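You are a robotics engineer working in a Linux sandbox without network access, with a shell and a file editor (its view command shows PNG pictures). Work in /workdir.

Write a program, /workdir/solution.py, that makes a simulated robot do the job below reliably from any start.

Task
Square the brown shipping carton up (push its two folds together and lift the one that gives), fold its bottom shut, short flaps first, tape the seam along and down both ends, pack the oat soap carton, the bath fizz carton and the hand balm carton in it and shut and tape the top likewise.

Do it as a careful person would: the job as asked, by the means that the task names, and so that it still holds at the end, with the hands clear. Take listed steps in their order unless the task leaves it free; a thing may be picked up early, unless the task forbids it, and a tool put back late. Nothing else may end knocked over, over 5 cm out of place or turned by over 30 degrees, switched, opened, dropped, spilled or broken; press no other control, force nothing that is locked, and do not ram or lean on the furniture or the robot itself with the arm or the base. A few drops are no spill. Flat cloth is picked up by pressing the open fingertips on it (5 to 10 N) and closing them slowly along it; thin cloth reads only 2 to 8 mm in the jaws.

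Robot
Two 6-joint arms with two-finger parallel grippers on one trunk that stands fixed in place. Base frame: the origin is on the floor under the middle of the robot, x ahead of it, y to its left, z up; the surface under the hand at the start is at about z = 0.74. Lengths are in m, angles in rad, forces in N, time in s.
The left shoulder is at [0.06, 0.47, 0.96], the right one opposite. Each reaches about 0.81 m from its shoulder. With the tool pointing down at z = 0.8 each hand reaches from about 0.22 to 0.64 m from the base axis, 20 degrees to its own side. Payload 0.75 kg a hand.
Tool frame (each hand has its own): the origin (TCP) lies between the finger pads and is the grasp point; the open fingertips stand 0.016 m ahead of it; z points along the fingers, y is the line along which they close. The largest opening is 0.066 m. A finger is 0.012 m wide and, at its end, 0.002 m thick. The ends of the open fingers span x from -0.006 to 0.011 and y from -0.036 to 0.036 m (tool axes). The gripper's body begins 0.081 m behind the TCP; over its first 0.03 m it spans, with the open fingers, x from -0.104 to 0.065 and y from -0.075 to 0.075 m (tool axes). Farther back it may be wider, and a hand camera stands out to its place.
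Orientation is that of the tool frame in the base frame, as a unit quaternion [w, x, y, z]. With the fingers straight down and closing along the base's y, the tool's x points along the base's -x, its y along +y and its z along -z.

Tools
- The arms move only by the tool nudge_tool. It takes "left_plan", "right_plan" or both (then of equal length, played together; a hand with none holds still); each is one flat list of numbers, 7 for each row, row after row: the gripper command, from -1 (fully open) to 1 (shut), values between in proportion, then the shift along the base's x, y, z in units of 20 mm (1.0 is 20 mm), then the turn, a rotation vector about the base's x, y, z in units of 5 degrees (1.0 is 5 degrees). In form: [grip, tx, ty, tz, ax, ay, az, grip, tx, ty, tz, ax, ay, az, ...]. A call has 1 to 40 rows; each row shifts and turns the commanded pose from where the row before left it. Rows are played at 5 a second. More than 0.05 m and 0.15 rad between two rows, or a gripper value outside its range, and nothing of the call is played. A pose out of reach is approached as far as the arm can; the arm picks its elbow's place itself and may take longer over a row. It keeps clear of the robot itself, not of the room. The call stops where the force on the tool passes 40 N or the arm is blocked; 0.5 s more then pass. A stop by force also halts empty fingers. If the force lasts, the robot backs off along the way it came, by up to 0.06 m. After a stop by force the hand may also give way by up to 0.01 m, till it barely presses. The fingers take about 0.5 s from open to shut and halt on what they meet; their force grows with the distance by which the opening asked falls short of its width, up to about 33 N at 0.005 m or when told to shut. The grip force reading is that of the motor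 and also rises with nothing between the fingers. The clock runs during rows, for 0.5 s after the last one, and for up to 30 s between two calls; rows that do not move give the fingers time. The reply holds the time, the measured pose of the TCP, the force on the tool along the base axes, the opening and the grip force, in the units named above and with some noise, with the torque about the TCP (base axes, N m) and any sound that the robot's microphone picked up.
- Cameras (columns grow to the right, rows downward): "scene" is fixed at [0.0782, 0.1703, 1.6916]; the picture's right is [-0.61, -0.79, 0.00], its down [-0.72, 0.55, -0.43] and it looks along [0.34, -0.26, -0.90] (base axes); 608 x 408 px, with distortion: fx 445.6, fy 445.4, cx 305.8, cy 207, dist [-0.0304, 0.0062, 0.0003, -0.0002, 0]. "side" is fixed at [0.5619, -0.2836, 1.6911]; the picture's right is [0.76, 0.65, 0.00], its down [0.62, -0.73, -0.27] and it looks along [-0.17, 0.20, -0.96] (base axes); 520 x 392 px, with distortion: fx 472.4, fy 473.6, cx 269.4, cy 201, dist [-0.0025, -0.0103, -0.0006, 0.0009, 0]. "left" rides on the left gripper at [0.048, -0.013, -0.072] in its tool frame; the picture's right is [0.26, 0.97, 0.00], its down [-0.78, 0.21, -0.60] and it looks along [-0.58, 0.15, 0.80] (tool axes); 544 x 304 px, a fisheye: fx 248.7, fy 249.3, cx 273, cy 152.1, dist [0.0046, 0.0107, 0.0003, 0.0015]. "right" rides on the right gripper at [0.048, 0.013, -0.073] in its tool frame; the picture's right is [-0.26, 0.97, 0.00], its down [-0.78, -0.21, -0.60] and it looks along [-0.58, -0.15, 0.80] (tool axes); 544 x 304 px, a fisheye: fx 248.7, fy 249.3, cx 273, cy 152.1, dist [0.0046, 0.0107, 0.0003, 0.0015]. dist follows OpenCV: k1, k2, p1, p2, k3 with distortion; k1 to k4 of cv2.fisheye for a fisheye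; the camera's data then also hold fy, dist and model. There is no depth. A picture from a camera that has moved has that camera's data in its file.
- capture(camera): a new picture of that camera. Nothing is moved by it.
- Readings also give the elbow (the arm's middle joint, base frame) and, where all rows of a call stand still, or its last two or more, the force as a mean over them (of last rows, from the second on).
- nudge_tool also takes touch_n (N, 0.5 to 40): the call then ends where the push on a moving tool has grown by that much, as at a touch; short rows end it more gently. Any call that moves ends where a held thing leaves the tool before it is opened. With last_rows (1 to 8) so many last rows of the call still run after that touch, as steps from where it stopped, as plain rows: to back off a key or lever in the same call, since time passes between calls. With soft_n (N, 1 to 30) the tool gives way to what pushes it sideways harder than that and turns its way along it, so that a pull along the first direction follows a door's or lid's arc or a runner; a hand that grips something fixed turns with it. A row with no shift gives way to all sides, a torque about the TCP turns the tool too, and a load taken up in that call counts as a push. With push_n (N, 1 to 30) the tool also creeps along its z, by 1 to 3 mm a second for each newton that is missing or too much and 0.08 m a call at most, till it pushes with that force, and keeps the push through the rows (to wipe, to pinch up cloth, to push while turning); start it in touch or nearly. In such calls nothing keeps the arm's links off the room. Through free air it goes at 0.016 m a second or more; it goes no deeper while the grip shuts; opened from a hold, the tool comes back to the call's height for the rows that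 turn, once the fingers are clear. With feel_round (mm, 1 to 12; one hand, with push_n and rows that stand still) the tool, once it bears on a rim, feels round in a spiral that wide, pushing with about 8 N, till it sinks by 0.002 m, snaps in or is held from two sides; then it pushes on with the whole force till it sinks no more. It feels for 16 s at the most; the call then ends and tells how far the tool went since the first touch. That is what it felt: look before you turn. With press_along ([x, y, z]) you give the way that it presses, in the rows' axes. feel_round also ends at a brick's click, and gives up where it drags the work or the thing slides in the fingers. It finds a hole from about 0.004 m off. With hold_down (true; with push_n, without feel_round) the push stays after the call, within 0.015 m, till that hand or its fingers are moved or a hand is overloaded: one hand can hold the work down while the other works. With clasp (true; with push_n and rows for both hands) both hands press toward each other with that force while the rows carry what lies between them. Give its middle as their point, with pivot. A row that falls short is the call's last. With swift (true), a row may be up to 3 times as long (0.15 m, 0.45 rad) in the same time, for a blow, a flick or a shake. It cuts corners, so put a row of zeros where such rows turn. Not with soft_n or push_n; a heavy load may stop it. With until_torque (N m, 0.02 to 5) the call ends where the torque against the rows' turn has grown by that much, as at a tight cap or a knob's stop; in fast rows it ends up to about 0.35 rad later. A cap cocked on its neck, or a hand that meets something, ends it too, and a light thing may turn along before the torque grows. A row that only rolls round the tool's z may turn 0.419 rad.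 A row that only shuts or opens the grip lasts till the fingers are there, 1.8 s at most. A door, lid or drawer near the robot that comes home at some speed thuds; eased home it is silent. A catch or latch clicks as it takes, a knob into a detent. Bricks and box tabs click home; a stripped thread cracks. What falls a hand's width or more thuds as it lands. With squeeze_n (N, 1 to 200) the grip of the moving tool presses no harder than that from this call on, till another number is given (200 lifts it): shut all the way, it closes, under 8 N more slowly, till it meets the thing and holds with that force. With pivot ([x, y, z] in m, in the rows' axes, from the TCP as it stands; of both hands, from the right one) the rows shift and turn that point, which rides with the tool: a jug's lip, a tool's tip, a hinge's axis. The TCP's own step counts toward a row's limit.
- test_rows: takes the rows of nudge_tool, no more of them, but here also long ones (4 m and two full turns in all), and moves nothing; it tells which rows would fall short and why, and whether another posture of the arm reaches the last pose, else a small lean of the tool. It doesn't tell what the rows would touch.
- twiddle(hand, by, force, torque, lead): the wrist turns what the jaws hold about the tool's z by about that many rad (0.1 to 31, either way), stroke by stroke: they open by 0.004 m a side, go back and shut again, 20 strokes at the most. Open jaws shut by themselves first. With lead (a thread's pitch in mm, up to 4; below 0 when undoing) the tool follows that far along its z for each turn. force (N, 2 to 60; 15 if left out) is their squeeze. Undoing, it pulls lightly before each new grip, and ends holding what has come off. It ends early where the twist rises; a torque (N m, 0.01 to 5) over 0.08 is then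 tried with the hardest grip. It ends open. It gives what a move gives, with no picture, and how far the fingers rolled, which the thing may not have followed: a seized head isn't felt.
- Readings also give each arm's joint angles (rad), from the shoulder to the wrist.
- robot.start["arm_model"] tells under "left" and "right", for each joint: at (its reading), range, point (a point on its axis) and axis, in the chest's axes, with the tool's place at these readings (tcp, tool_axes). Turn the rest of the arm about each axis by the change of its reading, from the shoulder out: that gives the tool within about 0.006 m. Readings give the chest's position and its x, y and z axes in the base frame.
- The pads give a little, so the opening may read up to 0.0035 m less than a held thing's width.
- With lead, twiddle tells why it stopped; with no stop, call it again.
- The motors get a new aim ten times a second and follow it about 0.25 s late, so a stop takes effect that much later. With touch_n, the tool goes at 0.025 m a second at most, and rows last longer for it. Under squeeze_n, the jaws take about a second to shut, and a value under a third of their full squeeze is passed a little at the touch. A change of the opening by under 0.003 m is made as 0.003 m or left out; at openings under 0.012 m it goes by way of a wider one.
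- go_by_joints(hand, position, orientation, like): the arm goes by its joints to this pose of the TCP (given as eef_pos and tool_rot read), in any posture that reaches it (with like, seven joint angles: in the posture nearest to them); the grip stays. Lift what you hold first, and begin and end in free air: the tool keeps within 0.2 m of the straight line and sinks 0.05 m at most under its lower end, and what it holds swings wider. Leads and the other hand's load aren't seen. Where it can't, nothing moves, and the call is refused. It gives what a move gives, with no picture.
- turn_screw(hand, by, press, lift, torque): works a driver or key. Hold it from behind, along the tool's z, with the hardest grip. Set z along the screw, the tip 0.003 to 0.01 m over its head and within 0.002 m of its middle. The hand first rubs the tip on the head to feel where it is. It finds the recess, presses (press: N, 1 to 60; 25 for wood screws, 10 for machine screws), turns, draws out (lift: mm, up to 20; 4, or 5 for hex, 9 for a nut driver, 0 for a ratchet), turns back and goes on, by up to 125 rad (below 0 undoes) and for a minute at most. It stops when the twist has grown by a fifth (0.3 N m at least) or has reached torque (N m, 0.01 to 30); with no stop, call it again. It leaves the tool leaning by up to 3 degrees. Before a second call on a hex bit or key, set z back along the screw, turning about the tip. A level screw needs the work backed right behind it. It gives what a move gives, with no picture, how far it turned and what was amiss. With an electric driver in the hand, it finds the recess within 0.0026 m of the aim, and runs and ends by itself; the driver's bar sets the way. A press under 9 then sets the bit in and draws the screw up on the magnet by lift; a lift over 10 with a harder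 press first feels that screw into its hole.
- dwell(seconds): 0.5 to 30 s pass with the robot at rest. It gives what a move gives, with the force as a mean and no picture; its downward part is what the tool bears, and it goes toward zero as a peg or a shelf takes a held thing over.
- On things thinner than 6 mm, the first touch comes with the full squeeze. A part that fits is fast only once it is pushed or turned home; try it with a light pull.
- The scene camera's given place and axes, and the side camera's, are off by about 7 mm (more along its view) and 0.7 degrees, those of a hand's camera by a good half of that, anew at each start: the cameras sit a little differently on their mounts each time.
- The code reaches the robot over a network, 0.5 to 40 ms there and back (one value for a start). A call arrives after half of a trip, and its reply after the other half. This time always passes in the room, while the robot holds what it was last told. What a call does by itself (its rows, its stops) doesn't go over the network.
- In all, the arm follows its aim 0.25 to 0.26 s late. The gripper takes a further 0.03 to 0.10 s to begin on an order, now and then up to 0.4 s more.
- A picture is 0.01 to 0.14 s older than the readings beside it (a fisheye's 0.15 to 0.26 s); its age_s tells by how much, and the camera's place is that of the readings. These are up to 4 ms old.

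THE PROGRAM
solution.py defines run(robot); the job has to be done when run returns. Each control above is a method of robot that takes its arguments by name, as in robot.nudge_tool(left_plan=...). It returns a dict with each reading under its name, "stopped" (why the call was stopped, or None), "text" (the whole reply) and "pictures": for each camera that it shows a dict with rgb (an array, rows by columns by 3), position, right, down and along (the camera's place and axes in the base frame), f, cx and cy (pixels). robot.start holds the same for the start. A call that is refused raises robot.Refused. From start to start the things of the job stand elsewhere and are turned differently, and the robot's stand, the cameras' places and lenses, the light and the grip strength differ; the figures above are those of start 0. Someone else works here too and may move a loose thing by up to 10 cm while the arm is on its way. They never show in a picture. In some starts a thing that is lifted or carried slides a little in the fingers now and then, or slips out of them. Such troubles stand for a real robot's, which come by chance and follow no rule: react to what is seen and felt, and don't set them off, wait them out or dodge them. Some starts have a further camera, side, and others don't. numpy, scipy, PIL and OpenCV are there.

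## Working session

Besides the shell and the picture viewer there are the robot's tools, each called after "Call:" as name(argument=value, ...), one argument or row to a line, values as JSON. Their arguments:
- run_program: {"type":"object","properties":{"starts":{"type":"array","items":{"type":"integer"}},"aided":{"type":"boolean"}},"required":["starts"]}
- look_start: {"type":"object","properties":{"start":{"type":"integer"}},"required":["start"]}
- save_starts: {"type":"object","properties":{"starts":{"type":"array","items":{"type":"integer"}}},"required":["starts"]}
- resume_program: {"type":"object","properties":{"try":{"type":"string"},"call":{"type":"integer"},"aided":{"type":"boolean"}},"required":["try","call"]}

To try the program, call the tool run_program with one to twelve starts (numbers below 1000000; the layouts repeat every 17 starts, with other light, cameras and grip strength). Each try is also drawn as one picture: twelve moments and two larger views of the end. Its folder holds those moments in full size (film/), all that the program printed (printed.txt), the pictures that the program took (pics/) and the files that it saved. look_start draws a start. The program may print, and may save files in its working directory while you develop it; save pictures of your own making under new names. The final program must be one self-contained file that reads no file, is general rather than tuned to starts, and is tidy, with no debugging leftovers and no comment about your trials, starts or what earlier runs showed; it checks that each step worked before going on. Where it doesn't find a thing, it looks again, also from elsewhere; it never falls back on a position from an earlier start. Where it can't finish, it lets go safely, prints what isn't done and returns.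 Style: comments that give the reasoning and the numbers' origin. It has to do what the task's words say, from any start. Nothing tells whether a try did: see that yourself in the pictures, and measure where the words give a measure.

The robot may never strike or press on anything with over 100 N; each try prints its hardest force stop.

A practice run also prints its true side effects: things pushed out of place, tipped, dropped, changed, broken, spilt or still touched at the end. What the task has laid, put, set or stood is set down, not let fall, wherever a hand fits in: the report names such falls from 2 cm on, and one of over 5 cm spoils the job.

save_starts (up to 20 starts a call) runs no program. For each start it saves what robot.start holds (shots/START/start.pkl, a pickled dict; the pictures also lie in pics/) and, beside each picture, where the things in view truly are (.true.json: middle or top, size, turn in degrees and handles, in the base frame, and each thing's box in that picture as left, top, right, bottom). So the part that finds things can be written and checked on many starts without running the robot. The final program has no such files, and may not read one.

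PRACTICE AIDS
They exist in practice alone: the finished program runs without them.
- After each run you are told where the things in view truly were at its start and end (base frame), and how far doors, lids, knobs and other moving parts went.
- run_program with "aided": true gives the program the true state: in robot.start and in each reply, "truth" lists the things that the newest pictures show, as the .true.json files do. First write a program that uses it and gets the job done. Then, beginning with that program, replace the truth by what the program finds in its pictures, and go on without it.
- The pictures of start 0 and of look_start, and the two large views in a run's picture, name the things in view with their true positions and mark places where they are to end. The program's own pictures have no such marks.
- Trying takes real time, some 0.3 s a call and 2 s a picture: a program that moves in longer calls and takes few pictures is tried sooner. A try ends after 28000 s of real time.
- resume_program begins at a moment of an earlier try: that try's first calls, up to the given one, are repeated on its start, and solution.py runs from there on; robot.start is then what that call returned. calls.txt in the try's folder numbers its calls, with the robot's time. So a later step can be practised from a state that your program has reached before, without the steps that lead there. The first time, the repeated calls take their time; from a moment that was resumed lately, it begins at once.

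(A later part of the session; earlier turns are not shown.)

```bash
cd /workdir && cat src/50_things.py src/55_cell.py
```

```text
# ======================================================================================
# The things on the table. Their sizes were measured in calibrated pictures.
# ======================================================================================

# The carton's frame lies on the table under its middle: u (x) runs along its length, away
# from the left arm, and v (y) across it. Sizes are between the middles of the walls.
HALF_LENGTH, HALF_WIDTH, DEPTH, FLAP, CARD = 0.112, 0.077, 0.101, 0.076, 0.0035
UNDER = 0.004        # the short flaps hinge this much lower, to go under the long ones
RIGHT_FOLD = 0.26    # u of the flat carton's far fold; its near one is at -END
END = HALF_LENGTH + CARD / 2  # u of an end wall's outer face
# Flap angles from upright, inward: the short ones at -u and +u, the long ones at -v and +v.
OPEN, TUCKED, SHUT = DEG * vec(0, 0, 0, 0), DEG * vec(90, 90, 0, 0), DEG * vec(90, 90, 90, 90)


def flat_shape():
    """The border of the upper layer: a short and a long wall, with slots between their flaps."""
    half = 0.001 * vec((-113, 0, 6), (-113, 50, 6), (-109, 50, 6), (-109, 123.5, 6), (38, 123.5, 11),
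                       (38, 51, 11), (42, 51, 12), (42, 126.5, 12), (256, 126.5, 12), (256, 50, 12),
                       (260, 50, 12), (260, 0, 12))
    return np.array([line(a, b) for border in (half, half * (1, -1, 1)) for a, b in zip(border, border[1:])])


def tube_shape(upper, lower):
    """The squared carton about its middle, with the flaps at both ends folded as given."""
    plates = []
    for side in -1, 1:
        for long, out, along, half in ((0, side * X, Y, HALF_LENGTH), (1, side * Y, X, HALF_WIDTH)):
            width, rise = HALF_LENGTH + HALF_WIDTH - half, DEPTH / 2 - UNDER * (1 - long)
            corner = half * out - width * along
            plates.append(plate(corner - DEPTH / 2 * Z, 2 * width * along, DEPTH * Z))
            for up, angles in (Z, upper), (-Z, lower):
                angle = angles[2 * long + (side > 0)]
                if long or min(angles[2:]) < 80 * DEG:  # else the short flaps are covered
                    plates.append(plate(corner + rise * up + 0.002 * along, (2 * width - 0.004) * along,
                                        FLAP * (np.cos(angle) * up - np.sin(angle) * out)))
    return np.array(plates)


@dataclass(frozen=True)
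class Carton:
    """Where the carton is and how far the work on it has got."""

    frame: Frame
    posture: str = "flat"  # then "lying" (squared), "bottom up" and "upright"
    flaps: np.ndarray = field(default_factory=OPEN.copy)  # those at its upper end
    skew: float = 0.0      # while it lies: how far its end walls lean toward +u

    def but(self, **changes):
        return replace(self, **changes)

    @property
    def rim(self):
        """Height of the upper long flaps' hinges; bottom up, it stands on its top flaps."""
        return DEPTH + (FLAP if self.posture == "bottom up" else CARD)

    @property
    def mouth(self):
        return self.frame @ Frame(self.rim * Z, np.eye(3))

    def shape(self):
        if self.posture == "flat":
            return flat_shape()
        if self.posture == "lying":
            leaning = np.column_stack([X, Y, Ry(self.skew) @ Z])
            return (tube_shape(OPEN, OPEN) @ Rx(90 * DEG).T + HALF_WIDTH * Z) @ leaning.T + CARD / 2 * Z
        return tube_shape(self.flaps, OPEN if self.posture == "bottom up" else SHUT) + (self.rim - DEPTH / 2) * Z

    def outline(self):
        """Points along all its edges."""
        shape = self.frame.world(self.shape())
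        return points_on(shape, *stations(shape, 0.02))[0]

    def blocks(self):
        corners = self.shape().reshape(-1, 3)
        return [Block(corners.min(0) - CARD / 2, corners.max(0) + CARD / 2, self.frame)]


def find_carton(views, expected, reach=0.12, turn=36 * DEG):
    """The carton near where it is expected, the share of its edges found, and its height error."""
    shape = expected.shape()
    yaws = expected.frame.yaw + np.arange(-turn, turn + DEG, 3 * DEG)
    fits = [fit(lambda *numbers: on_table(*numbers).world(shape), (*place, 0), (0.01, 0.01, 3 * DEG, 0.003),
                tones(views), (8, 5, 3, 2.5)) for place in likely_places(shape, views, expected.frame.p, reach, yaws)]
    (x, y, yaw, height), found, _ = max(fits, key=lambda result: result[1])
    return expected.but(frame=on_table(x, y, yaw)), found, height


# The goods: name, colour of the pack, size. They lie on a board 8 mm thick.
GOODS = {"oat soap carton": ("yellow", vec(0.086, 0.052, 0.032)),
         "bath fizz carton": ("purple", vec(0.104, 0.048, 0.040)),
         "hand balm carton": ("teal", vec(0.128, 0.038, 0.034))}
BOARD = vec(0.18, 0.24, 0.008)


def find_good(views, name, near, reach, floor=TABLE, behind=()):
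    """A pack as a block with its long side along x, or None. It may have tipped on its side."""
    colour, size = GOODS[name]
    images, results = painted(views, colour), []
    for patch in patches(images, near, reach, floor + 0.02)[:2]:
        middle = patch.mean(0)
        along = np.linalg.svd(patch - middle, full_matrices=False)[2][0]
        for sides, turn in itertools.product((size, size[[0, 2, 1]]), (0, 35 * DEG, -35 * DEG)):
            def shape_at(*numbers):
                return on_table(*numbers).world(cuboid(sides))

            spread = (0.02, 0.02, 20 * DEG, 0.004)
            guess = (*middle[:2], np.arctan2(along[1], along[0]) + turn, floor - TABLE + sides[2] / 2)
            numbers, outline, _ = fit(shape_at, guess, spread, images, (20, 12, 8, 5, 3), behind)
            numbers, edges, _ = fit(shape_at, numbers, spread, tones(views), (3, 2.5), behind)
            if outline > 0.3 and edges > 0.5:
                results.append((outline + edges, Block(-sides / 2, sides / 2, on_table(*numbers))))
            if outline + edges > 1.3:
                break
    return max(results, key=lambda result: result[0])[1] if results else None


def find_board(views, goods):
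    """The board under the goods, which lie in a row across it."""
    middle = np.mean([good.frame.p for good in goods], 0)
    shape = plate(BOARD * (-0.5, -0.5, 1), BOARD * X, BOARD * Y)[None]
    cover = np.vstack([good.frame.world(cuboid(2 * good.half)) for good in goods])
    fits = [fit(lambda *numbers: on_table(*numbers).world(shape), place, (0.01, 0.01, 3 * DEG), tones(views),
                (8, 5, 3), cover) for place in likely_places(shape, views, middle, 0.06, np.arange(0, 180, 4) * DEG, 2)]
    return Block(BOARD * (-0.5, -0.5, 0), BOARD * (0.5, 0.5, 1), on_table(*max(fits, key=lambda r: r[1])[0]))


# The tape gun's frame: origin in the middle of its roller, x toward its nose, y toward the
# roll, z along the roller. It lies on its side, with z up.
ROLLER, ROLL = 0.012, vec(-0.1048, 0.0593, 0)
HANDLE, HANDLE_SIZE = vec(-0.2283, 0.0308, 0), vec(0.127, 0.019, 0.0275)
GUN_HEIGHT, GUN_WEIGHT, GUN_MIDDLE = 0.028, 4.5, vec(-0.115, 0.045, 0)
GUN_SHAPE = np.vstack([ring(0.054, ROLL + 0.026 * Z), ring(0.0365, ROLL + 0.0275 * Z), cuboid(HANDLE_SIZE, HANDLE)])


def gun_blocks(frame):
    return [Block(ROLL - (0.052, 0.052, 0.028), ROLL + (0.052, 0.052, 0.029), frame),
            Block(vec(-0.175, -0.002, -0.028), vec(-0.05, 0.06, -0.022), frame),  # side plate
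            Block(vec(-0.05, -0.012, -0.028), vec(0.012, 0.03, 0.027), frame),    # tape, roller and blade
            Block(HANDLE - HANDLE_SIZE / 2, HANDLE + HANDLE_SIZE / 2, frame)]


def find_gun(views, near, reach):
    """The frame of the gun as it lies, or None. The red handle and hub give the first guess."""
    results = []
    for patch in patches(painted(views, "red"), near, reach, TABLE + 0.045)[:3]:
        middle = patch.mean(0)
        _, extent, (along, *_) = np.linalg.svd(patch - middle, full_matrices=False)
        for turn in (0, np.pi) if extent[0] > 2 * extent[1] else ():
            yaw = np.arctan2(along[1], along[0]) + turn
            numbers, found, _ = fit(lambda *n: on_table(*n).world(GUN_SHAPE - HANDLE), (*middle[:2], yaw, GUN_HEIGHT),
                                    (0.015, 0.015, 6 * DEG, 0.003), tones(views), (16, 12, 8, 5, 3, 2.5))
            frame = on_table(*numbers) @ Frame(-HANDLE, np.eye(3))
            if found > 0.55 and patches(painted(views, "orange"), frame(*ROLL), 0.04, TABLE + 0.045):
                results.append((found, frame))
    return max(results, key=lambda result: result[0])[1] if results else None


def find_leaflet(points, random):
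    """The instruction sheet that leans behind the work: the steep plane with the most features."""
    points = points[(np.abs(points - (0.75, -0.2, TABLE + 0.15)) < (0.3, 0.45, 0.13)).all(1)]
    trios = points[random.integers(len(points), size=(400, 3))]
    normals = unit(np.cross(trios[:, 1] - trios[:, 0], trios[:, 2] - trios[:, 0]) + 1e-12)
    near = np.abs(normals @ points.T - (normals * trios[:, 0]).sum(1)[:, None]) < 0.004
    face = points[near[np.argmax(near.sum(1) * (np.abs(normals[:, 2]) < 0.8))]]
    back = np.linalg.svd(face - face.mean(0), full_matrices=False)[2][2]
    frame = Frame(face.mean(0), axes_from(back * np.sign(back[0]), Z))
    low, high = np.percentile(frame.local(face), (0.5, 99.5), axis=0)
    return Block(vec(low[0] - 0.05, low[1] - 0.025, -0.002), vec(high[0] + 0.03, high[1] + 0.025, 0.1), frame)
# ======================================================================================
# Knowing where the things are, and choosing where to work
# ======================================================================================

@dataclass(frozen=True)
class Way:
    """The aims that a hand will pass, in the frame of its work. It may take any style among
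    the `swivels` and `spins` (see `Aim.within`), and come close to the things it `touches`."""

    arm: Arm
    aims: list
    swivels: tuple = (0,)
    spins: tuple = (0,)
    touches: tuple = ("carton",)


@dataclass(frozen=True)
class Needs:
    """What a step needs of the carton's site: ways for the hands, and room for `swept` points.
    The search for a site begins at the `usual` one, which follows from the arms' reach."""

    ways: list
    swept: np.ndarray
    usual: Frame = None


class Cell(Rig):
    """The rig, together with what it knows of the things."""

    def __init__(self, robot):
        super().__init__(robot)
        self.carton = self.gun = None

    def note_carton(self, carton):
        self.carton, self.things["carton"] = carton, carton.blocks()

    def note_gun(self, frame):
        self.gun, self.things["gun"] = frame, gun_blocks(frame)

    def judge(self, way, site, enough=1.0, floor=-np.inf):
        """The best style for a way at a site: its ease, the style, and the wrist's bend.

        An ease of 1 means 10 degrees short of every joint's end and 15 mm clear of all things.
        The search ends at `enough`, and spends no time on what is under `floor`.
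        """
        arm, blocks, best = way.arm, self.blocks(*way.touches), (floor, None, None)
        for style in itertools.product(way.swivels, way.spins):
            aims = [aim.within(site, *style) for aim in way.aims]
            room, bend = arm.best_bend(aims)
            ease = room / (10 * DEG)
            for aim in aims:
                if ease > best[0]:
                    points = arm.shape(arm.solve(aim.tip, aim.R, bend), aim.gap, bare=0.03)
                    ease = min(ease, clearance(points, blocks) / 0.015)
            if ease > best[0]:
                best = ease, style, bend
            if ease >= enough:
                break
        return best

    def ease(self, needs, site, floor=-np.inf):
        """The least ease among the ways and the swept room of `needs`, up to 1."""
        least = min(1, clearance(site.world(needs.swept), self.blocks("table", "carton")) / 0.015)
        for way in needs.ways:
            if least > floor:
                least = min(least, self.judge(way, site, least, floor)[0])
        return least

    def look(self, arm, target, distance=0.3, unlike=()):
        """A picture of `target` from a free place near the hand, but away from earlier views."""
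        def cost(aim):
            eye = Frame(aim.tip, aim.R)(*MOUNT[arm.name].p)
            novelty = min([0.15] + [length(eye - view.eye.p) for view in unlike])
            return np.abs(arm.solve(aim.tip, aim.R) - arm.q) @ SWING - 8 * novelty

        other = self.other(arm)
        neighbour = cKDTree(other.shape(other.q, other.gap))
        aims = [looking(arm, target + distance * unit(self.random.uniform((-1, -1, 0.7), 1)), target,
                        self.random.uniform(-100, 100)) for _ in range(400)]
        for aim in sorted(aims, key=cost):
            q = arm.solve(aim.tip, aim.R)
            if arm.room(q) > 8 * DEG:
                points = arm.shape(q, WIDEST)
                sight = np.linspace(aim.tip, target, 8)
                if clearance(points, self.blocks()) > 0.04 and neighbour.query([*points, *sight])[0].min() > 0.05:
                    self.travel(arm, aim, bend=1)
                    return [View(self, arm)]
        return []


def identify(cell, views, points):
    """Find every thing in the calibrated views, and level the calibration on their heights."""
    carton, found, height = find_carton(views, Carton(on_table(0.4, -0.15, -90 * DEG)), 0.22, 66 * DEG)
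    goods = {name: find_good(views, name, vec(0.45, 0.1), 0.4, TABLE + BOARD[2]) for name in GOODS}
    gun = find_gun(views, vec(0.45, -0.5), 0.4)
    missing = [name for name, thing in {"flat carton": found > 0.55, "tape gun": gun, **goods}.items() if not thing]
    if missing:
        raise Trouble("cannot find the " + " and the ".join(missing))
    level = np.mean([height, gun.p[2] - TABLE - GUN_HEIGHT]
                    + [good.frame.p[2] - good.half[2] - TABLE - BOARD[2] for good in goods.values()])
    for arm in cell.arms:
        arm.errors[14] -= level
        arm.aim = arm.aim.shifted(-level * Z)
    for view in views:
        view.place()
    cell.note_carton(carton)
    cell.note_gun(on_table(*gun.p[:2], gun.yaw, GUN_HEIGHT))
    cell.things.update({name: [good] for name, good in goods.items()})
    cell.things["board"] = [find_board(views, goods.values())]
    cell.things["leaflet"] = [find_leaflet(points - level * Z, cell.random)]


def take_stock(cell):
    """Calibrate the arms and find the things; what is missed is looked for from other places."""
    # Until they are found: room for low things anywhere, and for tall ones at the back.
    cell.things["unknown"] = [Block((0.15, -0.8, 0.7), (1, 0.6, 0.86)), Block((0.55, -0.6, 0.7), (1, 0.2, 1.01))]
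    cell.park(*cell.arms)
    views = survey(cell, scatter=0.03 if cell.left.errors.any() else 0.0)
    identify(cell, views, calibrate(cell, views))
    del cell.things["unknown"]


def locate(cell, expected, *arms):
    """Find the carton, first from where the given hands are, then from ever more places."""
    views = [View(cell, arm) for arm in arms]
    for reach in 0.03, 0.12, 0.12, 0.2:
        if views:
            carton, found, _ = find_carton(views, expected, reach)
            if found > 0.55:
                cell.note_carton(carton)
                return views
        for arm in cell.arms:
            views += cell.look(arm, expected.outline().mean(0), unlike=views)
    raise Trouble(f"cannot find the carton {expected.posture}")


def apart(first, second):
    """About how far a carton's ends move between two frames."""
    return length(first.p - second.p) + HALF_LENGTH * abs(wrapped(first.yaw - second.yaw))


def between(first, second, part):
    return on_table(*(first.p + part * (second.p - first.p))[:2], first.yaw + part * wrapped(second.yaw - first.yaw))


class Stance:
    """Hands that have gone to the first aims of their ways, and now work in the site's frame."""

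    def __init__(self, cell, site, *ways):
        self.cell, self.site, self.styles = cell, site, {}
        choices = [cell.judge(way, site, enough=1.5) for way in ways]
        if min(ease for ease, _, _ in choices) <= 0:
            raise Trouble("the hands have no room there")
        for way, (_, style, bend) in zip(ways, choices):
            self.styles[way.arm] = style
            cell.travel(way.arm, way.aims[0].within(site, *style), bend)

    def move(self, ways, **options):
        return self.cell.move({arm: [aim.within(self.site, *self.styles[arm]) for aim in listed(way)]
                               for arm, way in ways.items()}, **options)

    def tip(self, arm):
        return self.site.local(arm.tip)


def stand_by(cell, *ways):
    """Take a stance at the carton and look once more: someone may have moved it meanwhile."""
    stance = Stance(cell, cell.carton.frame, *ways)
    if len(locate(cell, cell.carton, *stance.styles)) > len(ways) or apart(stance.site, cell.carton.frame) > 0.015:
        raise Trouble("the carton was not where it had been seen")
    stance.site = cell.carton.frame
    return stance
```

```bash
cd /workdir && cat src/60_moving.py src/62_squaring.py dev/hooks.py dev/ld.py build.py lg st vv fm
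```

```text
# ======================================================================================
# Moving the carton. The two arms share only a small part of the table, so each step first
# has the carton brought to a site that suits it.
#
# A fingertip has a good hold on card when it points within 16 degrees of square at it, or
# when it is tipped so far that the finger's back touches. In between it slides.
# ======================================================================================

SWIVELS, EITHER_WAY = (0, -12, 12, -24, 24), (0, 180)


def sliding(cell, goal, arm, touch, push, swivels=SWIVELS):
    """A hand's way while the carton slides to `goal`, in the frame of its present site:
    above, near, touching, pushing along in stages, and back out."""
    start = cell.carton.frame
    stages = [start.inverse() @ between(start, goal, part) for part in np.linspace(0, 1, 5)]
    coming = [touch.shifted(0.08 * Z - 0.04 * unit(push)), touch.shifted(-0.015 * unit(push)), touch]
    along = [touch.but(push=push).within(stage) for stage in stages]
    return Way(arm, coming + along + [aim.within(stages[-1]) for aim in coming[::-1]], swivels, EITHER_WAY)


def dragging(cell, goal):
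    """The flat carton under the right fingertips. They cannot turn it; they only twist on it."""
    touch = Aim(vec((RIGHT_FOLD - END) / 2, 0, 0.012), slanted(90, 0), WIDEST)
    return [sliding(cell, goal, cell.right, touch, -7 * Z, (0, -45, 45, 90))]


def clasping(cell, goal):
    """The carton's ends between the backs of the fingers, below where the tape comes."""
    spots = (vec(-END, 0, 0.08), 35), (vec(END, 0, 0.08), 35)
    if cell.carton.posture == "flat":  # off the middle, where the platform leaves the right hand room
        spots = (vec(-END, 0, 0.002), 32), (vec(RIGHT_FOLD, 0.04, 0.002), 25)
    squeeze = 6 * unit(spots[0][0] - spots[1][0])
    return [sliding(cell, goal, arm, Aim(tip, slanted(90 + 90 * arm.side, slant, 90 * arm.side)), arm.side * squeeze)
            for arm, (tip, slant) in zip(cell.arms, spots)]


def shift(cell, goal, means):
    """Slide the carton over the table to `goal`, and look where it has got to."""
    stance = stand_by(cell, *means(cell, goal))
    ways = means(cell, goal)
    stance.move({way.arm: way.aims[1] for way in ways}, rest=2)
    cell.trim(*stance.styles, tries=1)
    stance.move({way.arm: way.aims[2:-2] for way in ways}, step=0.008, turn=2.5 * DEG)
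    stance.move({way.arm: way.aims[-2:] for way in ways}, step=0.015, rest=0)
    cell.note_carton(cell.carton.but(frame=goal))
    locate(cell, cell.carton, *stance.styles)


def choose_site(cell, needs, means):
    """A site with good ease that is not needlessly far, and its ease: by trying at random,
    first round the usual site and then ever closer round the best one."""
    here, best = cell.carton.frame, (-np.inf, None, None)
    outline = here.local(cell.carton.outline())
    for k, scale in enumerate([0, *[1] * 80, *np.geomspace(1, 0.1, 250)]):
        near = needs.usual if k <= 80 else best[1]
        x, y, yaw = (*near.p[:2], near.yaw) + scale * cell.random.normal(size=3) * (0.04, 0.04, 12 * DEG)
        site = on_table(x, y, here.yaw if means is dragging else yaw)
        floor = best[0] + apart(here, site)
        ease = cell.ease(needs, site, floor) if floor < 1 else floor
        if ease > floor:
            # The way there needs only half as much ease as the work.
            passed = [here.local(between(here, site, part).world(outline)) for part in (0.5, 0.75)]
            ease = min(ease, 2 * cell.ease(Needs(means(cell, site), np.vstack(passed)), here, floor / 2))
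        if ease > floor:
            best = ease - apart(here, site), site, ease
    return best[1:]


def bring(cell, needs, means=clasping, least=0.15):
    """Try to have the carton stand where `needs` are met with at least that ease."""
    for _ in range(5):
        now = cell.ease(needs, cell.carton.frame)
        site, best = choose_site(cell, needs, means) if now < 0.7 else (None, 0)
        if now > max(least, 0.6 * best) or best < least:
            break
        shift(cell, site, means)
    return cell.ease(needs, cell.carton.frame) > least
# ======================================================================================
# Squaring the carton up, and rolling it over
# ======================================================================================

OVERBENT = 135 * DEG  # the creases spring back by some 45 degrees, so the walls go this far


def at_left_fold(out=0.0, up=0.0, push=0.0):
    """Fingertips standing on the table, as a stop for the left fold."""
    return Aim(vec(-END - out, 0, up), slanted(0, 36, -90), push=push * X)


def at_right_fold(angle, out=0.0, up=0.0, push=0.0):
    """Fingertips on the right fold, which swings about the far end of the wall on the table.

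    At first they must meet the edge of the upper layer, 9 mm up; the lower one only locks.
    """
    tip = vec(RIGHT_FOLD - 0.15, 0, 0.009 + up) + (0.15 + out) * (Ry(-angle) @ X)
    return Aim(tip, slanted(180, min(45, 22 + 0.3 * angle / DEG), 90), push=-push * X)


def in_the_notch(angle, out=0.0, press=0.0):
    """The same fold has become a corner, with a notch between the edges of its two walls."""
    return at_right_fold(angle, out, up=-0.005).but(push=-press * vec(0.25, 0, 1))


def squaring_needs(cell):
    stages = [Carton(BASE, "lying", skew=90 * DEG - angle) for angle in DEG * vec(2, 20, 40, 90, 135)]
    rising = [in_the_notch(angle) for angle in np.linspace(0, OVERBENT, 4)[1:]]
    return Needs([Way(cell.left, [at_left_fold(0.04, 0.1), at_left_fold(0.012)], SWIVELS, EITHER_WAY),
                  Way(cell.right, [at_right_fold(0, 0.03, 0.1), at_right_fold(0, 0.012), *rising], SWIVELS[:3], EITHER_WAY)],
                 np.vstack([stage.outline() for stage in stages]), on_table(0.39, -0.16, -85 * DEG))


def square(cell):
    """Push the folds together, lift the right one, and bend the walls on past square."""
    left, right = cell.arms
    needs = squaring_needs(cell)
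    if not bring(cell, needs, dragging, least=0.4):
        # It has to be turned as well, which takes both hands: first drag it into their reach.
        bring(cell, Needs(clasping(cell, cell.carton.frame), Carton(BASE).outline(), needs.usual), dragging)
        bring(cell, needs)
    stance = stand_by(cell, *needs.ways)

    def raise_through(*stages):
        stance.move({left: [at_left_fold(push=force) for _, force in stages],
                     right: [at_right_fold(angle * DEG, up=up, push=force) for angle, force in stages]}, step=0.005, rest=2)

    for up in 0, 0.0015, -0.0015, 0.003:
        stance.move({left: at_left_fold(0.012, 0.02), right: at_right_fold(0, 0.012, 0.025)})
        stance.move({left: at_left_fold(0.005, 0.003), right: at_right_fold(0, 0.008, up)}, step=0.006, rest=2)
        cell.trim(left)
        cell.trim(right, within=0.0006, tries=3)
        stance.move({left: at_left_fold(0.001), right: at_right_fold(0, 0.001, up)}, step=0.003)
        raise_through((0, 4))
        raise_through((0, 15))
        raise_through((12, 15))
        # A fold that gives rises with the tips; else they stay below, or slip in over it.
        if length(right.tip - right.aim.tip) < 0.02:
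            break
        stance.move({left: at_left_fold(0.005, 0.003), right: at_right_fold(0, 0.012, 0.04)})
    else:
        raise Trouble("the fold did not give")
    raise_through((20, 9), (30, 5), (45, 4), (60, 4))
    # The left hand is in the way from 85 degrees on. By then the right one has to pin the carton.
    stance.move({left: [at_left_fold(push=4)] * 3,
                 right: [at_right_fold(72 * DEG, up=-0.003, push=4), in_the_notch(84 * DEG).but(push=-4 * X),
                         in_the_notch(84 * DEG, press=17)]}, step=0.005, rest=2)
    cell.bear(right, Z)
    stance.move({left: [at_left_fold(0.005), at_left_fold(0.03, 0.03), at_left_fold(0.09, 0.25)]}, rest=0)
    stance.move({right: [in_the_notch(angle, press=press) for angle, press in zip(np.linspace(84 * DEG, OVERBENT, 9),
                                                                                  np.linspace(17, 8, 9))]}, step=0.007, rest=4)
    stance.move({right: [in_the_notch(angle, out) for angle, out in zip(np.linspace(OVERBENT, 70 * DEG, 7),
                                                                        np.geomspace(0.001, 0.06, 7))]}, step=0.01)
    cell.note_carton(Carton(stance.site, "lying"))
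    locate(cell, cell.carton)
"""dev only: logging, saved views, marks"""
import prog,pickle,time,os,traceback,sys
from prog import *
np.set_printoptions(precision=4,suppress=True,linewidth=200)
S=dict(n=0,truth={},fresh=set(),t=0,views=0)
LOG=open('log.txt','a')
def log(*a): print(*a,file=LOG); LOG.flush()
def f(v,n=0): return '['+' '.join(f'{a:.{n}f}' for a in np.atleast_1d(v))+']'
def state(a): return f"{a.name[0]}{f(a.tip,3)} e{f((a.tip-a.aim.tip)*1e3)}{f(turn_of(a.frame.R@a.aim.R.T)/DEG)} F{f(a.force)} w{a.gap*1e3:.0f}"
def who():
    fr=sys._getframe(2)
    while fr.f_code.co_name in('move','call','travel','trim','grip','park','__init__','<lambda>','<genexpr>','<listcomp>') and fr.f_back: fr=fr.f_back
    return f'{fr.f_code.co_name}:{fr.f_lineno}'
def carton():
    o=[]
    for k,t in sorted(S['truth'].items()):
        if k not in S['fresh']: continue
        if k=='C': o.append(f"C{t['centre']} y{t['yaw']:.0f} t{t['tilt']:.0f}")
        elif k.startswith('C ') and 'now' in t: o.append(k.split()[1][:1]+k.split()[2][0].upper()+f"{t['now']:.0f}")
    return ' '.join(o)
_call=Rig.call
def call(s,control,**k):
    w=who()
    try: r=_call(s,control,**k)
    except Trouble as e: log('REFUSED',w,e); raise
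    S['n']+=1; S['t']=r.get('time',S['t']); S['fresh']=set()
    for t in r.get('truth') or []: n=t['name'].replace('brown shipping carton','C').strip(); S['truth'][n]=t; S['fresh'].add(n)
    arms=[a for a in s.arms if a.name+'_plan' in k or k.get('hand')==a.name]
    extra=[l for l in r['text'].split('\n') if not l.startswith(('left_','right_','chest','time','left joints','right joints','stop'))] if control!='capture' else [carton()]
    log(f"#{S['n']} {control[:2]} {w} t{S['t']:.0f}",' | '.join(state(a) for a in arms),r.get('stopped') or '',*extra)
    return r
Rig.call=call
Rig.__getstate__=lambda s:{k:v for k,v in s.__dict__.items() if k!='robot'}
_init=View.__init__
def init(s,rig,arm,*a,**k):
    _init(s,rig,arm,*a,**k); s.truth={n:S['truth'][n] for n in S['fresh']}; s.n=S['n']; s.lag=(arm.q-arm.wanted,arm.slack.copy()); s.miss=arm.tip-arm.aim.tip
    pickle.dump(s,open(f"v{S['n']:04d}_{arm.name}.pkl",'wb'))
View.__init__=init
def peek(rig,cam='scene'):
    r=rig.call('capture',camera=cam); cv2.imwrite(f"s{S['n']:04d}.png",r['pictures'][cam]['rgb'][...,::-1])
def mark(name,obj): log(f"MARK {name} call {S['n']}"); pickle.dump((obj,S),open(f'mark_{name}.pk','wb'))
def unmark(path):
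    obj,s=pickle.load(open(path,'rb')); S.update(s); return obj
import glob,contextlib
def resume(robot,run,name):
    """the mark of that run whose joint readings match robot.start"""
    best=None
    for p in glob.glob(f'/workdir/runs/{run}*/mark_{name}.pk'):
        c,s=pickle.load(open(p,'rb'))
        d=sum(np.abs(np.delete(robot.start[a.name+'_joint angles'],2)-a.angles).sum() for a in c.arms)
        if best is None or d<best[0]: best=(d,c,s,p)
    d,c,s,p=best; S.update(s); c.robot=robot; log('resume',p,round(d,4)); assert d<.05
    c.things['platform']=Rig(robot).things['platform']
    return c
@contextlib.contextmanager
def guard(cell):
    try: yield
    except Trouble as e: log('TROUBLE',e); print('TROUBLE',e)
_fc=prog.find_carton
def truth_site(T,posture):
    t=T.get('C')
    if not t: return None
    F=on_table(*t['centre'][:2],t['yaw']*DEG)
    return F if posture in('flat','lying') else F@Frame(.077*Y,np.eye(3))
def find_carton(views,expected,*a,**k):
    t=time.time(); r=_fc(views,expected,*a,**k); c=r[0]; T=truth_site(S['truth'],c.posture)
    log(f"   find {c.posture} n{len(views)} {a} found {r[1]:.2f} at {f(c.frame.p[:2]*1e3)} {c.frame.yaw/DEG:.1f} off {f(expected.frame.local(c.frame.p)[:2]*1e3)} {wrapped(c.frame.yaw-expected.frame.yaw)/DEG:.1f}",f"truth {f(T.local(c.frame.p)[:2]*1e3)} {wrapped(c.frame.yaw-T.yaw,np.pi)/DEG:.1f}" if T else '',f'{time.time()-t:.1f}s'); return r
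prog.find_carton=find_carton
import sys,os; sys.path.insert(0,'/workdir/dev'); os.makedirs('/tmp/dry',exist_ok=True); os.chdir('/tmp/dry')
from hooks import *
import glob
def rundirs(r): return sorted(glob.glob(f'/workdir/runs/{r}*'))
def last(): return sorted(glob.glob('/workdir/runs/*'),key=os.path.getmtime)[-1]
def load(d,name='survey'): return pickle.load(open(f'{d}/mark_{name}.pk','rb'))[0]
def views_of(d,lo=0,hi=9999): return [pickle.load(open(p,'rb')) for p in sorted(glob.glob(d+'/v0*.pkl')) if lo<=int(p.split('/')[-1][1:5])<=hi]
def truth_of(views): return {k:t for v in views for k,t in v.truth.items()}
def sheet(ims,cols,scale=1,name='/workdir/v/m.png'):
    ims=[cv2.resize(i,None,fx=scale,fy=scale,interpolation=cv2.INTER_AREA if scale<1 else cv2.INTER_CUBIC) for i in ims]
    H=max(i.shape[0] for i in ims);W=max(i.shape[1] for i in ims)
    ims=[cv2.copyMakeBorder(i,0,H-i.shape[0],0,W-i.shape[1],0) for i in ims]
    while len(ims)%cols: ims.append(np.zeros_like(ims[0]))
    cv2.imwrite(name,np.vstack([np.hstack(ims[i:i+cols]) for i in range(0,len(ims),cols)]))
def bgr(v,label=None):
    im=v.rgb[...,::-1].copy()
    if label is not None: cv2.putText(im,str(label),(4,16),0,.55,(0,255,255),1)
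    return im
def survey_data():
    for d in rundirs('042')+rundirs('043'):
        rig,views,P=load(d)
        for v in views: v.develop()
        yield d.split('start')[-1],rig,views,P,truth_of(views)
def fr(t): return Frame(vec(*t['centre']),Rz(t['yaw']*DEG))
def draw(v,shape,scale=1.5,im=None,col=(0,0,255),behind=()):
    if im is None: im=cv2.resize(v.rgb[...,::-1],None,fx=scale,fy=scale,interpolation=cv2.INTER_CUBIC)
    P=points_on(shape,*stations(shape,.005))[0]
    P=P[~hidden(v.eye.p,P,np.array([*shape,*behind]))&(v.eye.local(P)[:,2]>.02)]
    for u in v.pixels(P): cv2.circle(im,tuple(int(round(c*16)) for c in (u+.5)*scale-.5),12,col,-1,cv2.LINE_AA,4)
    return im
def why(cell,needs,site):
    o=[]
    for n_,way in enumerate(needs.ways):
        arm=way.arm; e,style,b=cell.judge(way,site); aims=[a.within(site,*style) for a in way.aims]
        room,b=arm.best_bend(aims); q=np.array([arm.solve(a.tip,a.R,b) for a in aims])-arm.errors[:6]
        m=np.minimum(q-LOWEST,HIGHEST-q); m[:,4]=np.minimum(m[:,4],abs(q[:,4])); k,j=np.unravel_index(m.argmin(),m.shape)
        w=[(room/10/DEG,f'{arm.name[0]}{n_}.{k}q{j+1}')]
        for k,a in enumerate(aims):
            P=arm.shape(arm.solve(a.tip,a.R,b),a.gap,bare=.03)
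            w+=[(clearance(P,B)/.015,f'{arm.name[0]}{n_}.{k}-{n[:5]}') for n,B in cell.things.items() if n not in way.touches]
        o.append(min(w))
    o+=[(clearance(site.world(needs.swept),B)/.015,f'C-{n[:5]}') for n,B in cell.things.items() if n not in ('carton','table')]
    return ' '.join(f'{n}:{e:.1f}' for e,n in sorted(o)[:3] if e<1) or 'ok'
def fs(F): return f'({F.p[0]*1e3:.0f} {F.p[1]*1e3:.0f} {F.yaw/DEG:.0f})'
def plan_view(cell,extra=(),name='/workdir/v/m.png',ret=False):
    im=np.full((600,900,3),255,np.uint8); px=lambda p:(int(350-p[1]*700),int(600-p[0]*700))
    for n,B in cell.things.items():
        if n=='table': continue
        for b in B:
            for p in b.skin(.01):
                if p[2]>.735: cv2.circle(im,px(p),0,(0,0,0) if p[2]<.77 else(190,190,190),-1)
    for P,col in extra:
        for p in P: cv2.circle(im,px(p),1,col,-1)
    if ret: return im
    cv2.imwrite(name,im)
#!/usr/bin/env python3
"""build.py final -> solution.py = src/*.py ; build.py -> only dev/prog.py"""
import glob,sys
s='\n\n\n'.join(open(f).read().strip('\n') for f in sorted(glob.glob('/workdir/src/*.py')))+'\n'
open('/workdir/dev/prog.py','w').write(s)
if sys.argv[1:]==['final']: open('/workdir/solution.py','w').write(s)
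#!/bin/bash
d=$(ls -d /workdir/runs/* | sort | tail -1); cut -c1-${W:-200} $d/log.txt | ${1:-cat}
#!/bin/bash
# compact log: drop the gun state
W=${W:-170} /workdir/lg | grep -v 'nu init'
#!/usr/bin/env python3
# vv lo hi [cols] [scale] [run]: montage of saved views (and scene peeks) of the last run
import sys
exec(open('/workdir/dev/ld.py').read())
a=sys.argv[1:]; d=rundirs(a[4])[0] if len(a)>4 else sorted(glob.glob('/workdir/runs/*'))[-1]
it=[(v.n,bgr(v,f'{v.n} {v.arm.name}')) for v in views_of(d,int(a[0]),int(a[1]))]
it+=[(n,cv2.putText(cv2.imread(p),str(n),(4,16),0,.55,(0,255,255),1)) for p in glob.glob(d+'/s0*.png') for n in [int(p[-8:-4])] if int(a[0])<=n<=int(a[1])]
sheet([i for _,i in sorted(it,key=lambda x:x[0])],int(a[2]) if len(a)>2 else 3,float(a[3]) if len(a)>3 else .8)
#!/usr/bin/env python3
# last film frames + chosen pictures -> v/m.png ; usage: fm nfilm 'pat' [scale]
import cv2,glob,sys; sys.path.insert(0,'/workdir/dev'); from edge import sheet
d=sorted(glob.glob('/workdir/runs/*'))[-1]; f=sorted(glob.glob(d+'/film/*'))
ims=[cv2.imread(f[int(i)]) for i in sys.argv[1].split(',') if i]
if len(sys.argv)>2:
    s=sorted(glob.glob(d+'/pics/'+sys.argv[2]+'.png')); k=sys.argv[3].split(',') if len(sys.argv)>3 else range(len(s))
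    ims+=[cv2.imread(s[int(i)]) for i in k]
sheet(ims,2 if len(ims)<5 else 3)
```

```bash
cd /workdir && cat dev/proto.py; echo ------; cat dev/lay2.py dev/sim.py; echo; ./st | tail -60
```

```text
exec(open('/workdir/dev/ld.py').read())
from lay2 import *
def ease(rig,ways,ignoring=('carton',),floor=-9,why=None,extra=None):
    least,bends=1.5,{}
    for arm,aims in ways.items():
        room,bends[arm]=max((arm.room_along(aims,b),b) for b in (1,-1))
        if room/(10*DEG)<least and why is not None: why[:]=[arm.name[0]+'room']
        least=min(least,room/(10*DEG))
    if least<=floor: return least,bends
    for name,blocks in rig.things.items():
        if name in ignoring: continue
        if extra is not None and name!='table':
            c=clearance(extra,blocks)/.015
            if c<least and why is not None: why[:]=['C-'+name[:5]]
            least=min(least,c)
    for arm,aims in ways.items():
        for k,aim in enumerate(aims):
            pts=arm.shape(arm.solve(aim.tip,aim.R,bends[arm]),aim.gap,bare=.03)
            for name,blocks in rig.things.items():
                if name in ignoring: continue
                c=clearance(pts,blocks)/.015
                if c<least and why is not None: why[:]=[arm.name[0]+str(k)+'-'+name[:5]]
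                least=min(least,c)
            if least<=floor: return least,bends
    return least,bends
def skin(shape): return points_on(shape,*stations(shape,.02))[0]
def squaring(rig,F,sl=30):
    L=[Aim(vec(-.125,0,0),slanted(0,sl,-90))]
    R=[Aim(vec(.275,0,.009),slanted(180,22,90))]+[Aim(vec(.11+.15*np.cos(t*DEG),0,.005+.15*np.sin(t*DEG)),slanted(180,min(45,22+t*.3),90)) for t in(45,90,135)]
    return {rig.left:[a.within(F) for a in L],rig.right:[a.within(F) for a in R]}
lean=np.array([plate(vec(-.112,-.1265,0),.154*vec(np.cos(t),0,np.sin(t)),.253*Y) for t in(135*DEG,90*DEG)])
SQ=np.vstack([skin(flat_shape()),skin(lean)])
def search(fn,near,dx,dy,dyaw,cap=1.):
    c=sorted(((np.hypot(np.hypot(x-near.p[0],y-near.p[1]),(yw*DEG-near.yaw)*.1),x,y,yw) for x in dx for y in dy for yw in dyaw))
    best=(-9,None,None,None)
    for _,x,y,yw in c:
        why=[]; e,b=fn(on_table(x,y,yw*DEG),best[0],why)
        if e>best[0]: best=(e,(round(x,3),round(y,3),yw),list(b.values()),why)
        if e>=cap: break
    return f'{best[0]:.2f} {f(np.array(best[1])*(1e3,1e3,1))} {best[2]} {best[3] if best[0]<cap else ""}'
def clasp(rig,F,h,spins,slant=78,out=0):
    return {a:[Aim(vec(a.side*(.114+out),0,z),slanted(90+90*a.side,slant,-a.side*s)).within(F) for s,z in zip(spins,h)] for a in rig.arms}
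a=51.5*DEG; Rg=np.array([[np.cos(a),0,np.sin(a)],[0,-1,0],[np.sin(a),0,-np.cos(a)]])
GRIP=Frame(-Rg@vec(-.188,.0308,-.019),Rg)
GUNPTS=np.vstack([b.skin() for b in gun_blocks(GRIP)[1:]]+[GRIP.world(ROLL+z*Z+.054*Rz(np.arange(20)*.314)@X) for z in(-.026,.026)])
def gun_aim(M,u,z,lean):
    h=M@Frame(vec(u,0,z),Ry((90-lean)*DEG)@Rx(90*DEG))@GRIP.inverse(); return Aim(h.p,h.R,.02)
def work(rig,F,rim,fl,why,down=.06):
    M=F@Frame(rim*Z,np.eye(3)); L,R=rig.arms; W=lambda l:[a.within(M) for a in l]; least=1.5; out=[]
    c=Carton(F,'bottom up'); extra=F.world(skin(c.shape()))
    for tag,ways in (('gun',{R:[gun_aim(M,*p) for p in((.145,-.05,0),(.126,.016,0),(0,.016,0),(-.1,.016,0),(-.1,.016,25),(-.1,.016,50),(-.13,-down,50),(-.145,-down,40),(-.145,.03,40))]}),
        ('short',{a:W([Aim(vec(a.side*u,0,z),slanted(90+90*a.side,22,90*a.side),.066) for u,z in((.16,.06),(.1,-.025),(.1,.09))]) for a in rig.arms}),
        ('long',{L:W([Aim(vec(0,.11,.09),slanted(-70,35)),Aim(vec(0,.022,0),slanted(-70,35)),Aim(vec(-.04,0,0),slanted(-35,35),.066),Aim(vec(-.04,0,.04),slanted(-35,35),.066),Aim(vec(-.01,.12,.06),slanted(-70,48),.066),Aim(vec(0,.045,0),slanted(-70,48),.066)]),
                 R:W([Aim(vec(0,-.11,.09),slanted(90,28,180),.066),Aim(vec(0,-.022,0),slanted(90,28,180),.066)])})):
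        R.held=GUNPTS if tag=='gun' else None; w=[]
        e,b=ease(rig,ways,('carton','gun') if tag=='gun' else('carton',),fl,w,extra if tag=='gun' else None); R.held=None; out+=list(b.values())
        if e<least: least=e; why[:]=[tag]+w
        if least<=fl: break
    return least,dict(enumerate(out))
------
import pickle
from prog import *
from sim import Sim
DB=pickle.load(open('/workdir/dev/layouts.pk','rb'))
def setup(i):
    cell=Cell(Sim()); things,cell.carton,cell.gun=DB[i]; cell.things={**things,'platform':cell.things['platform']}; cell.note_carton(Carton(cell.carton.frame)); return cell
"""a robot that does just what it is told (for dry runs)"""
from prog import *
class Sim:
    class Refused(Exception): pass
    def __init__(s,rig=None):
        s.arms=[Arm('left'),Arm('right')]; s.gap={}
        for i,a in enumerate(s.arms):
            a.angles=rig.arms[i].angles.copy() if rig else a.solve(vec(.33,-.15*a.side,1.),DOWN); a.ordered=rig.arms[i].ordered if rig else a.links(a.angles)[0]; a.gap=rig.arms[i].gap if rig else .066
        s.start=s.reply()
    def reply(s):
        r={'time':0,'stopped':None,'text':''}
        for a in s.arms: r.update({a.name+'_eef_pos':tcp_of(a.links(a.angles)[0]),a.name+'_wrist_force':[0,0,0],a.name+'_width':a.gap,a.name+'_joint angles':np.insert(a.angles,2,0)})
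        return r
    def nudge_tool(s,**k):
        for a in s.arms:
            rows=np.reshape(k.get(a.name+'_plan',[]),(-1,7)); assert len(rows)<=40
            for row in rows:
                assert length(row[1:4])*.02<.05 and length(row[4:])*5*DEG<.15,row
                R=turned(row[4:]*5*DEG)@a.ordered.R; a.ordered=Frame(tcp_of(a.ordered)+row[1:4]*.02+.016*R[:,2],R); a.gap=(1-row[0])*.033
                a.angles=min((a.solve(a.ordered.p,R,b) for b in (1,-1)),key=lambda q:np.abs(q-a.angles).sum())
        return s.reply()
    def dwell(s,**k): return s.reply()
    def go_by_joints(s,hand,position,orientation,like):
        a=s.arms[hand=='right']; a.angles=np.delete(like,2); a.ordered=a.links(a.angles)[0]; return s.reply()
    def capture(s,camera): return dict(s.reply(),pictures={camera:dict(rgb=np.zeros((304,544,3),np.uint8),f=249,fy=249,cx=273,cy=152,dist=[0]*4)})

   find flat n1 (0.03,) found 0.77 at [469 -111] -104.6 off [-2 0] -0.1  0.1s
#73 nu shift:1247 t76 r[0.452 -0.179 0.769] e[1 2 2][-0 -0 0] F[2 0 1] w66 
#74 nu shift:1248 t77 r[0.450 -0.182 0.766] e[-0 -0 -1][0 -0 -0] F[1 1 1] w66 
#75 nu shift:1249 t81 r[0.433 -0.223 0.751] e[0 4 -1][1 -0 -0] F[0 3 1] w66 
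#76 nu shift:1250 t83 r[0.432 -0.231 0.867] e[-0 -5 -5][-0 0 -0] F[-0 0 -2] w66 
#78 ca init:36 t85   bB0 bT0 bW178 fB0 fT0 lB0 lT0 lW2
   find flat n1 (0.03,) found 0.76 at [451 -150] -104.2 off [-5 -1] 0.3  0.1s
#79 nu stand_by:1199 t86 l[0.343 0.167 1.068] e[-1 -1 -0][0 0 -0] F[3 -4 2] w0 
#80 go stand_by:1199 t88 l[0.490 0.001 0.842] e[1 2 2][0 -0 0] F[-0 0 1] w0 
#81 nu stand_by:1199 t89 r[0.433 -0.229 0.870] e[0 -3 -2][0 0 -0] F[0 1 -1] w0 
#82 go stand_by:1199 t91 r[0.381 -0.433 0.848] e[0 -2 -1][-0 0 0] F[3 0 -1] w0 
#84 ca init:36 t92   C[0.454, -0.145, 0.742] y-104 t0 bB0 bT0 bW178 fB0 fT0 lB0 lT0 lW2
#86 ca init:36 t93   C[0.454, -0.145, 0.742] y-104 t0 bB0 bT0 bW178 fB0 lB0 lT0 lW2 rB-0 rW2
   find flat n2 (0.03,) found 0.74 at [451 -152] -104.4 off [2 -0] -0.1 truth [8 -1] -0.4 0.2s
#87 nu square:1335 t95 l[0.480 -0.030 0.759] e[-2 0 -1][0 -0 0] F[-3 3 1] w0 | r[0.381 -0.415 0.774] e[-2 0 -0][-0 0 0] F[-0 0 2] w0 
#88 nu square:1336 t97 l[0.480 -0.038 0.744] e[-0 -1 1][-0 -0 -0] F[-3 3 1] w0 | r[0.381 -0.412 0.748] e[-3 0 -1][0 0 0] F[-1 1 0] w0 
#89 nu square:1338 t98 r[0.386 -0.411 0.748] e[2 1 -1][-0 -0 -0] F[-1 0 2] w0 
#90 nu square:1338 t99 r[0.386 -0.412 0.749] e[2 0 -0][-0 -0 -0] F[1 1 -1] w0 
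#91 nu square:1338 t100 r[0.384 -0.413 0.749] e[-1 -1 -0][-0 0 -0] F[2 0 -2] w0 
#92 nu square:1339 t102 l[0.482 -0.041 0.742] e[3 -0 2][0 -0 0] F[-3 4 3] w0 | r[0.384 -0.406 0.750] e[-2 -1 1][0 1 -0] F[-0 -0 -0] w0 
#93 nu raise_through:1331 t103 l[0.481 -0.043 0.743] e[2 -1 3][-0 -0 0] F[-2 7 2] w0 | r[0.386 -0.404 0.751] e[-0 1 2][0 0 -0] F[-1 -4 2] w0 
#94 nu raise_through:1331 t105 l[0.415 -0.097 0.749] e[-64 -54 9][-2 1 -6] F[-1 3 0] w0 | r[0.384 -0.380 0.754] e[-2 24 5][1 0 3] F[-1 0 -2] w0 
#95 nu raise_through:1331 t107 l[0.415 -0.097 0.749] e[-64 -55 9][-2 0 -6] F[-1 1 1] w0 | r[0.385 -0.376 0.785] e[-2 25 5][2 0 3] F[3 -0 -2] w0 
#96 nu square:1346 t109 l[0.461 -0.054 0.742] e[-19 -16 -1][-0 -0 -2] F[1 -4 1] w0 | r[0.384 -0.417 0.792] e[1 -1 3][0 -0 -0] F[2 -0 -3] w0 
#97 nu square:1335 t110 l[0.484 -0.026 0.751] e[2 4 -9][0 1 0] F[3 -4 -2] w0 | r[0.382 -0.417 0.776] e[-1 -2 2][-0 0 0] F[0 -1 1] w0 
#98 nu square:1336 t112 l[0.480 -0.038 0.745] e[-0 -1 2][-0 -0 -0] F[-3 3 1] w0 | r[0.383 -0.413 0.753] e[-1 -1 2][0 0 0] F[1 0 1] w0 
#99 nu square:1337 t113 l[0.481 -0.038 0.744] e[1 -1 1][-0 -0 -0] F[-1 2 1] w0 
#100 nu square:1337 t114 l[0.481 -0.037 0.743] e[1 0 -0][0 -0 0] F[0 -0 0] w0 
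#101 nu square:1338 t115 r[0.383 -0.413 0.750] e[-1 -1 -0][0 0 -0] F[-0 0 1] w0 
#102 nu square:1338 t116 r[0.385 -0.412 0.751] e[1 -0 0][0 -0 -0] F[2 -1 1] w0 
#103 nu square:1338 t117 r[0.385 -0.411 0.750] e[1 0 -1][-0 -0 -0] F[2 -1 0] w0 
#104 nu square:1339 t119 l[0.481 -0.038 0.742] e[2 3 2][0 -0 0] F[-4 6 6] w0 | r[0.386 -0.405 0.750] e[-1 0 -1][-0 -0 -0] F[-2 -1 0] w0 
#105 nu raise_through:1331 t120 l[0.460 -0.057 0.743] e[-19 -15 3][-0 0 -2] F[-2 1 0] w0 | r[0.386 -0.397 0.751] e[-0 7 0][0 -0 0] F[-1 -0 1] w0 
#106 nu raise_through:1331 t122 l[0.415 -0.093 0.747] e[-64 -50 7][-1 1 -6] F[-2 2 -0] w0 | r[0.385 -0.377 0.754] e[-2 27 3][1 -0 3] F[-1 -0 -1] w0 
#107 nu raise_through:1331 t124 l[0.415 -0.093 0.748] e[-64 -50 8][-1 1 -6] F[-1 1 0] w0 | r[0.388 -0.375 0.786] e[1 26 5][1 -1 3] F[3 -0 -2] w0 
#108 nu square:1346 t126 l[0.459 -0.053 0.742] e[-22 -16 -1][-0 0 -2] F[-1 -5 3] w0 | r[0.385 -0.417 0.790] e[2 -2 1][-0 -0 -0] F[1 -0 -2] w0 
#109 nu square:1335 t127 l[0.482 -0.023 0.748] e[0 7 -12][1 1 0] F[4 -2 -2] w0 | r[0.386 -0.417 0.776] e[2 -2 2][-0 -1 -0] F[-0 -0 0] w0 
#110 nu square:1336 t129 l[0.480 -0.035 0.742] e[-0 2 -1][0 0 -0] F[-4 4 2] w0 | r[0.384 -0.412 0.749] e[-0 -0 2][-0 -0 -0] F[-0 -0 1] w0 
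#111 nu square:1337 t130 l[0.481 -0.039 0.744] e[0 -1 1][-0 -0 0] F[-1 2 1] w0 
#112 nu square:1337 t131 l[0.480 -0.037 0.743] e[-0 -0 -0][0 0 0] F[-1 1 1] w0 
#113 nu square:1338 t132 r[0.385 -0.411 0.749] e[1 1 1][0 -0 0] F[-2 -1 2] w0 
#114 nu square:1338 t134 r[0.387 -0.412 0.748] e[2 0 0][0 -0 -0] F[-1 0 6] w0 
#115 nu square:1338 t135 r[0.387 -0.412 0.747] e[2 0 -0][-0 -1 -0] F[5 1 6] w0 
#116 nu square:1339 t136 l[0.481 -0.038 0.742] e[1 3 2][0 0 0] F[-6 8 6] w0 | r[0.387 -0.412 0.747] e[1 -7 -0][-0 -0 -1] F[-3 -4 12] w0 
#117 nu raise_through:1331 t137 l[0.470 -0.051 0.742] e[-9 -9 2][-0 0 -1] F[-2 4 2] w0 | r[0.385 -0.400 0.748] e[-1 4 1][0 -0 0] F[-2 -0 1] w0 
#118 nu raise_through:1331 t139 l[0.414 -0.093 0.744] e[-65 -51 4][-1 1 -6] F[-2 1 0] w0 | r[0.382 -0.379 0.750] e[-4 26 2][1 0 3] F[-1 -1 0] w0 
#119 nu raise_through:1331 t142 l[0.415 -0.093 0.745] e[-64 -51 5][-1 1 -6] F[-2 1 -1] w0 | r[0.382 -0.376 0.779] e[-5 25 1][1 0 3] F[1 0 -1] w0 
#120 nu square:1346 t143 l[0.456 -0.056 0.742] e[-24 -19 -1][-0 1 -3] F[-2 -5 3] w0 | r[0.381 -0.416 0.786] e[-3 -1 -3][0 1 -0] F[1 1 -1] w0 
#121 nu square:1335 t144 l[0.483 -0.024 0.747] e[1 6 -13][1 1 0] F[3 -3 -2] w0 | r[0.381 -0.418 0.773] e[-3 -3 -1][-1 0 -0] F[0 -0 1] w0 
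#122 nu square:1336 t146 l[0.480 -0.035 0.742] e[-0 2 -1][0 0 -0] F[-4 4 5] w0 | r[0.378 -0.413 0.748] e[-6 -1 -4][-0 1 0] F[-3 -2 6] w0 
#123 nu square:1337 t147 l[0.481 -0.037 0.742] e[1 0 -1][0 0 0] F[-4 4 4] w0 
#124 nu square:1338 t148 r[0.386 -0.411 0.751] e[1 1 -1][-0 -0 0] F[-1 -0 -1] w0 
#125 nu square:1338 t150 r[0.386 -0.412 0.753] e[2 0 1][0 -0 -0] F[-1 1 -2] w0 
#126 nu square:1338 t151 r[0.386 -0.412 0.753] e[1 -0 1][-0 -0 -0] F[1 -0 -1] w0 
#127 nu square:1339 t152 l[0.483 -0.040 0.742] e[4 1 2][-0 0 1] F[-6 7 5] w0 | r[0.388 -0.405 0.755] e[2 0 3][-0 -0 -0] F[-1 -1 1] w0 
#128 nu raise_through:1331 t153 l[0.460 -0.061 0.742] e[-19 -19 2][-0 0 -2] F[-2 3 2] w0 | r[0.389 -0.397 0.756] e[3 7 4][0 -0 0] F[1 0 0] w0 
#129 nu raise_through:1331 t155 l[0.416 -0.095 0.746] e[-63 -53 6][-2 1 -6] F[1 -2 -1] w0 | r[0.383 -0.379 0.757] e[-3 25 5][1 1 3] F[-1 1 -1] w0 
#130 nu raise_through:1331 t158 l[0.416 -0.095 0.747] e[-63 -53 7][-2 1 -6] F[2 -2 -0] w0 | r[0.386 -0.377 0.789] e[-1 24 5][1 0 3] F[1 1 -1] w0 
#131 nu square:1346 t159 l[0.463 -0.052 0.742] e[-17 -14 -1][-0 0 -2] F[-1 -3 0] w0 | r[0.387 -0.418 0.791] e[3 -3 2][-0 0 -0] F[2 0 -2] w0 
TROUBLE the fold did not give
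```

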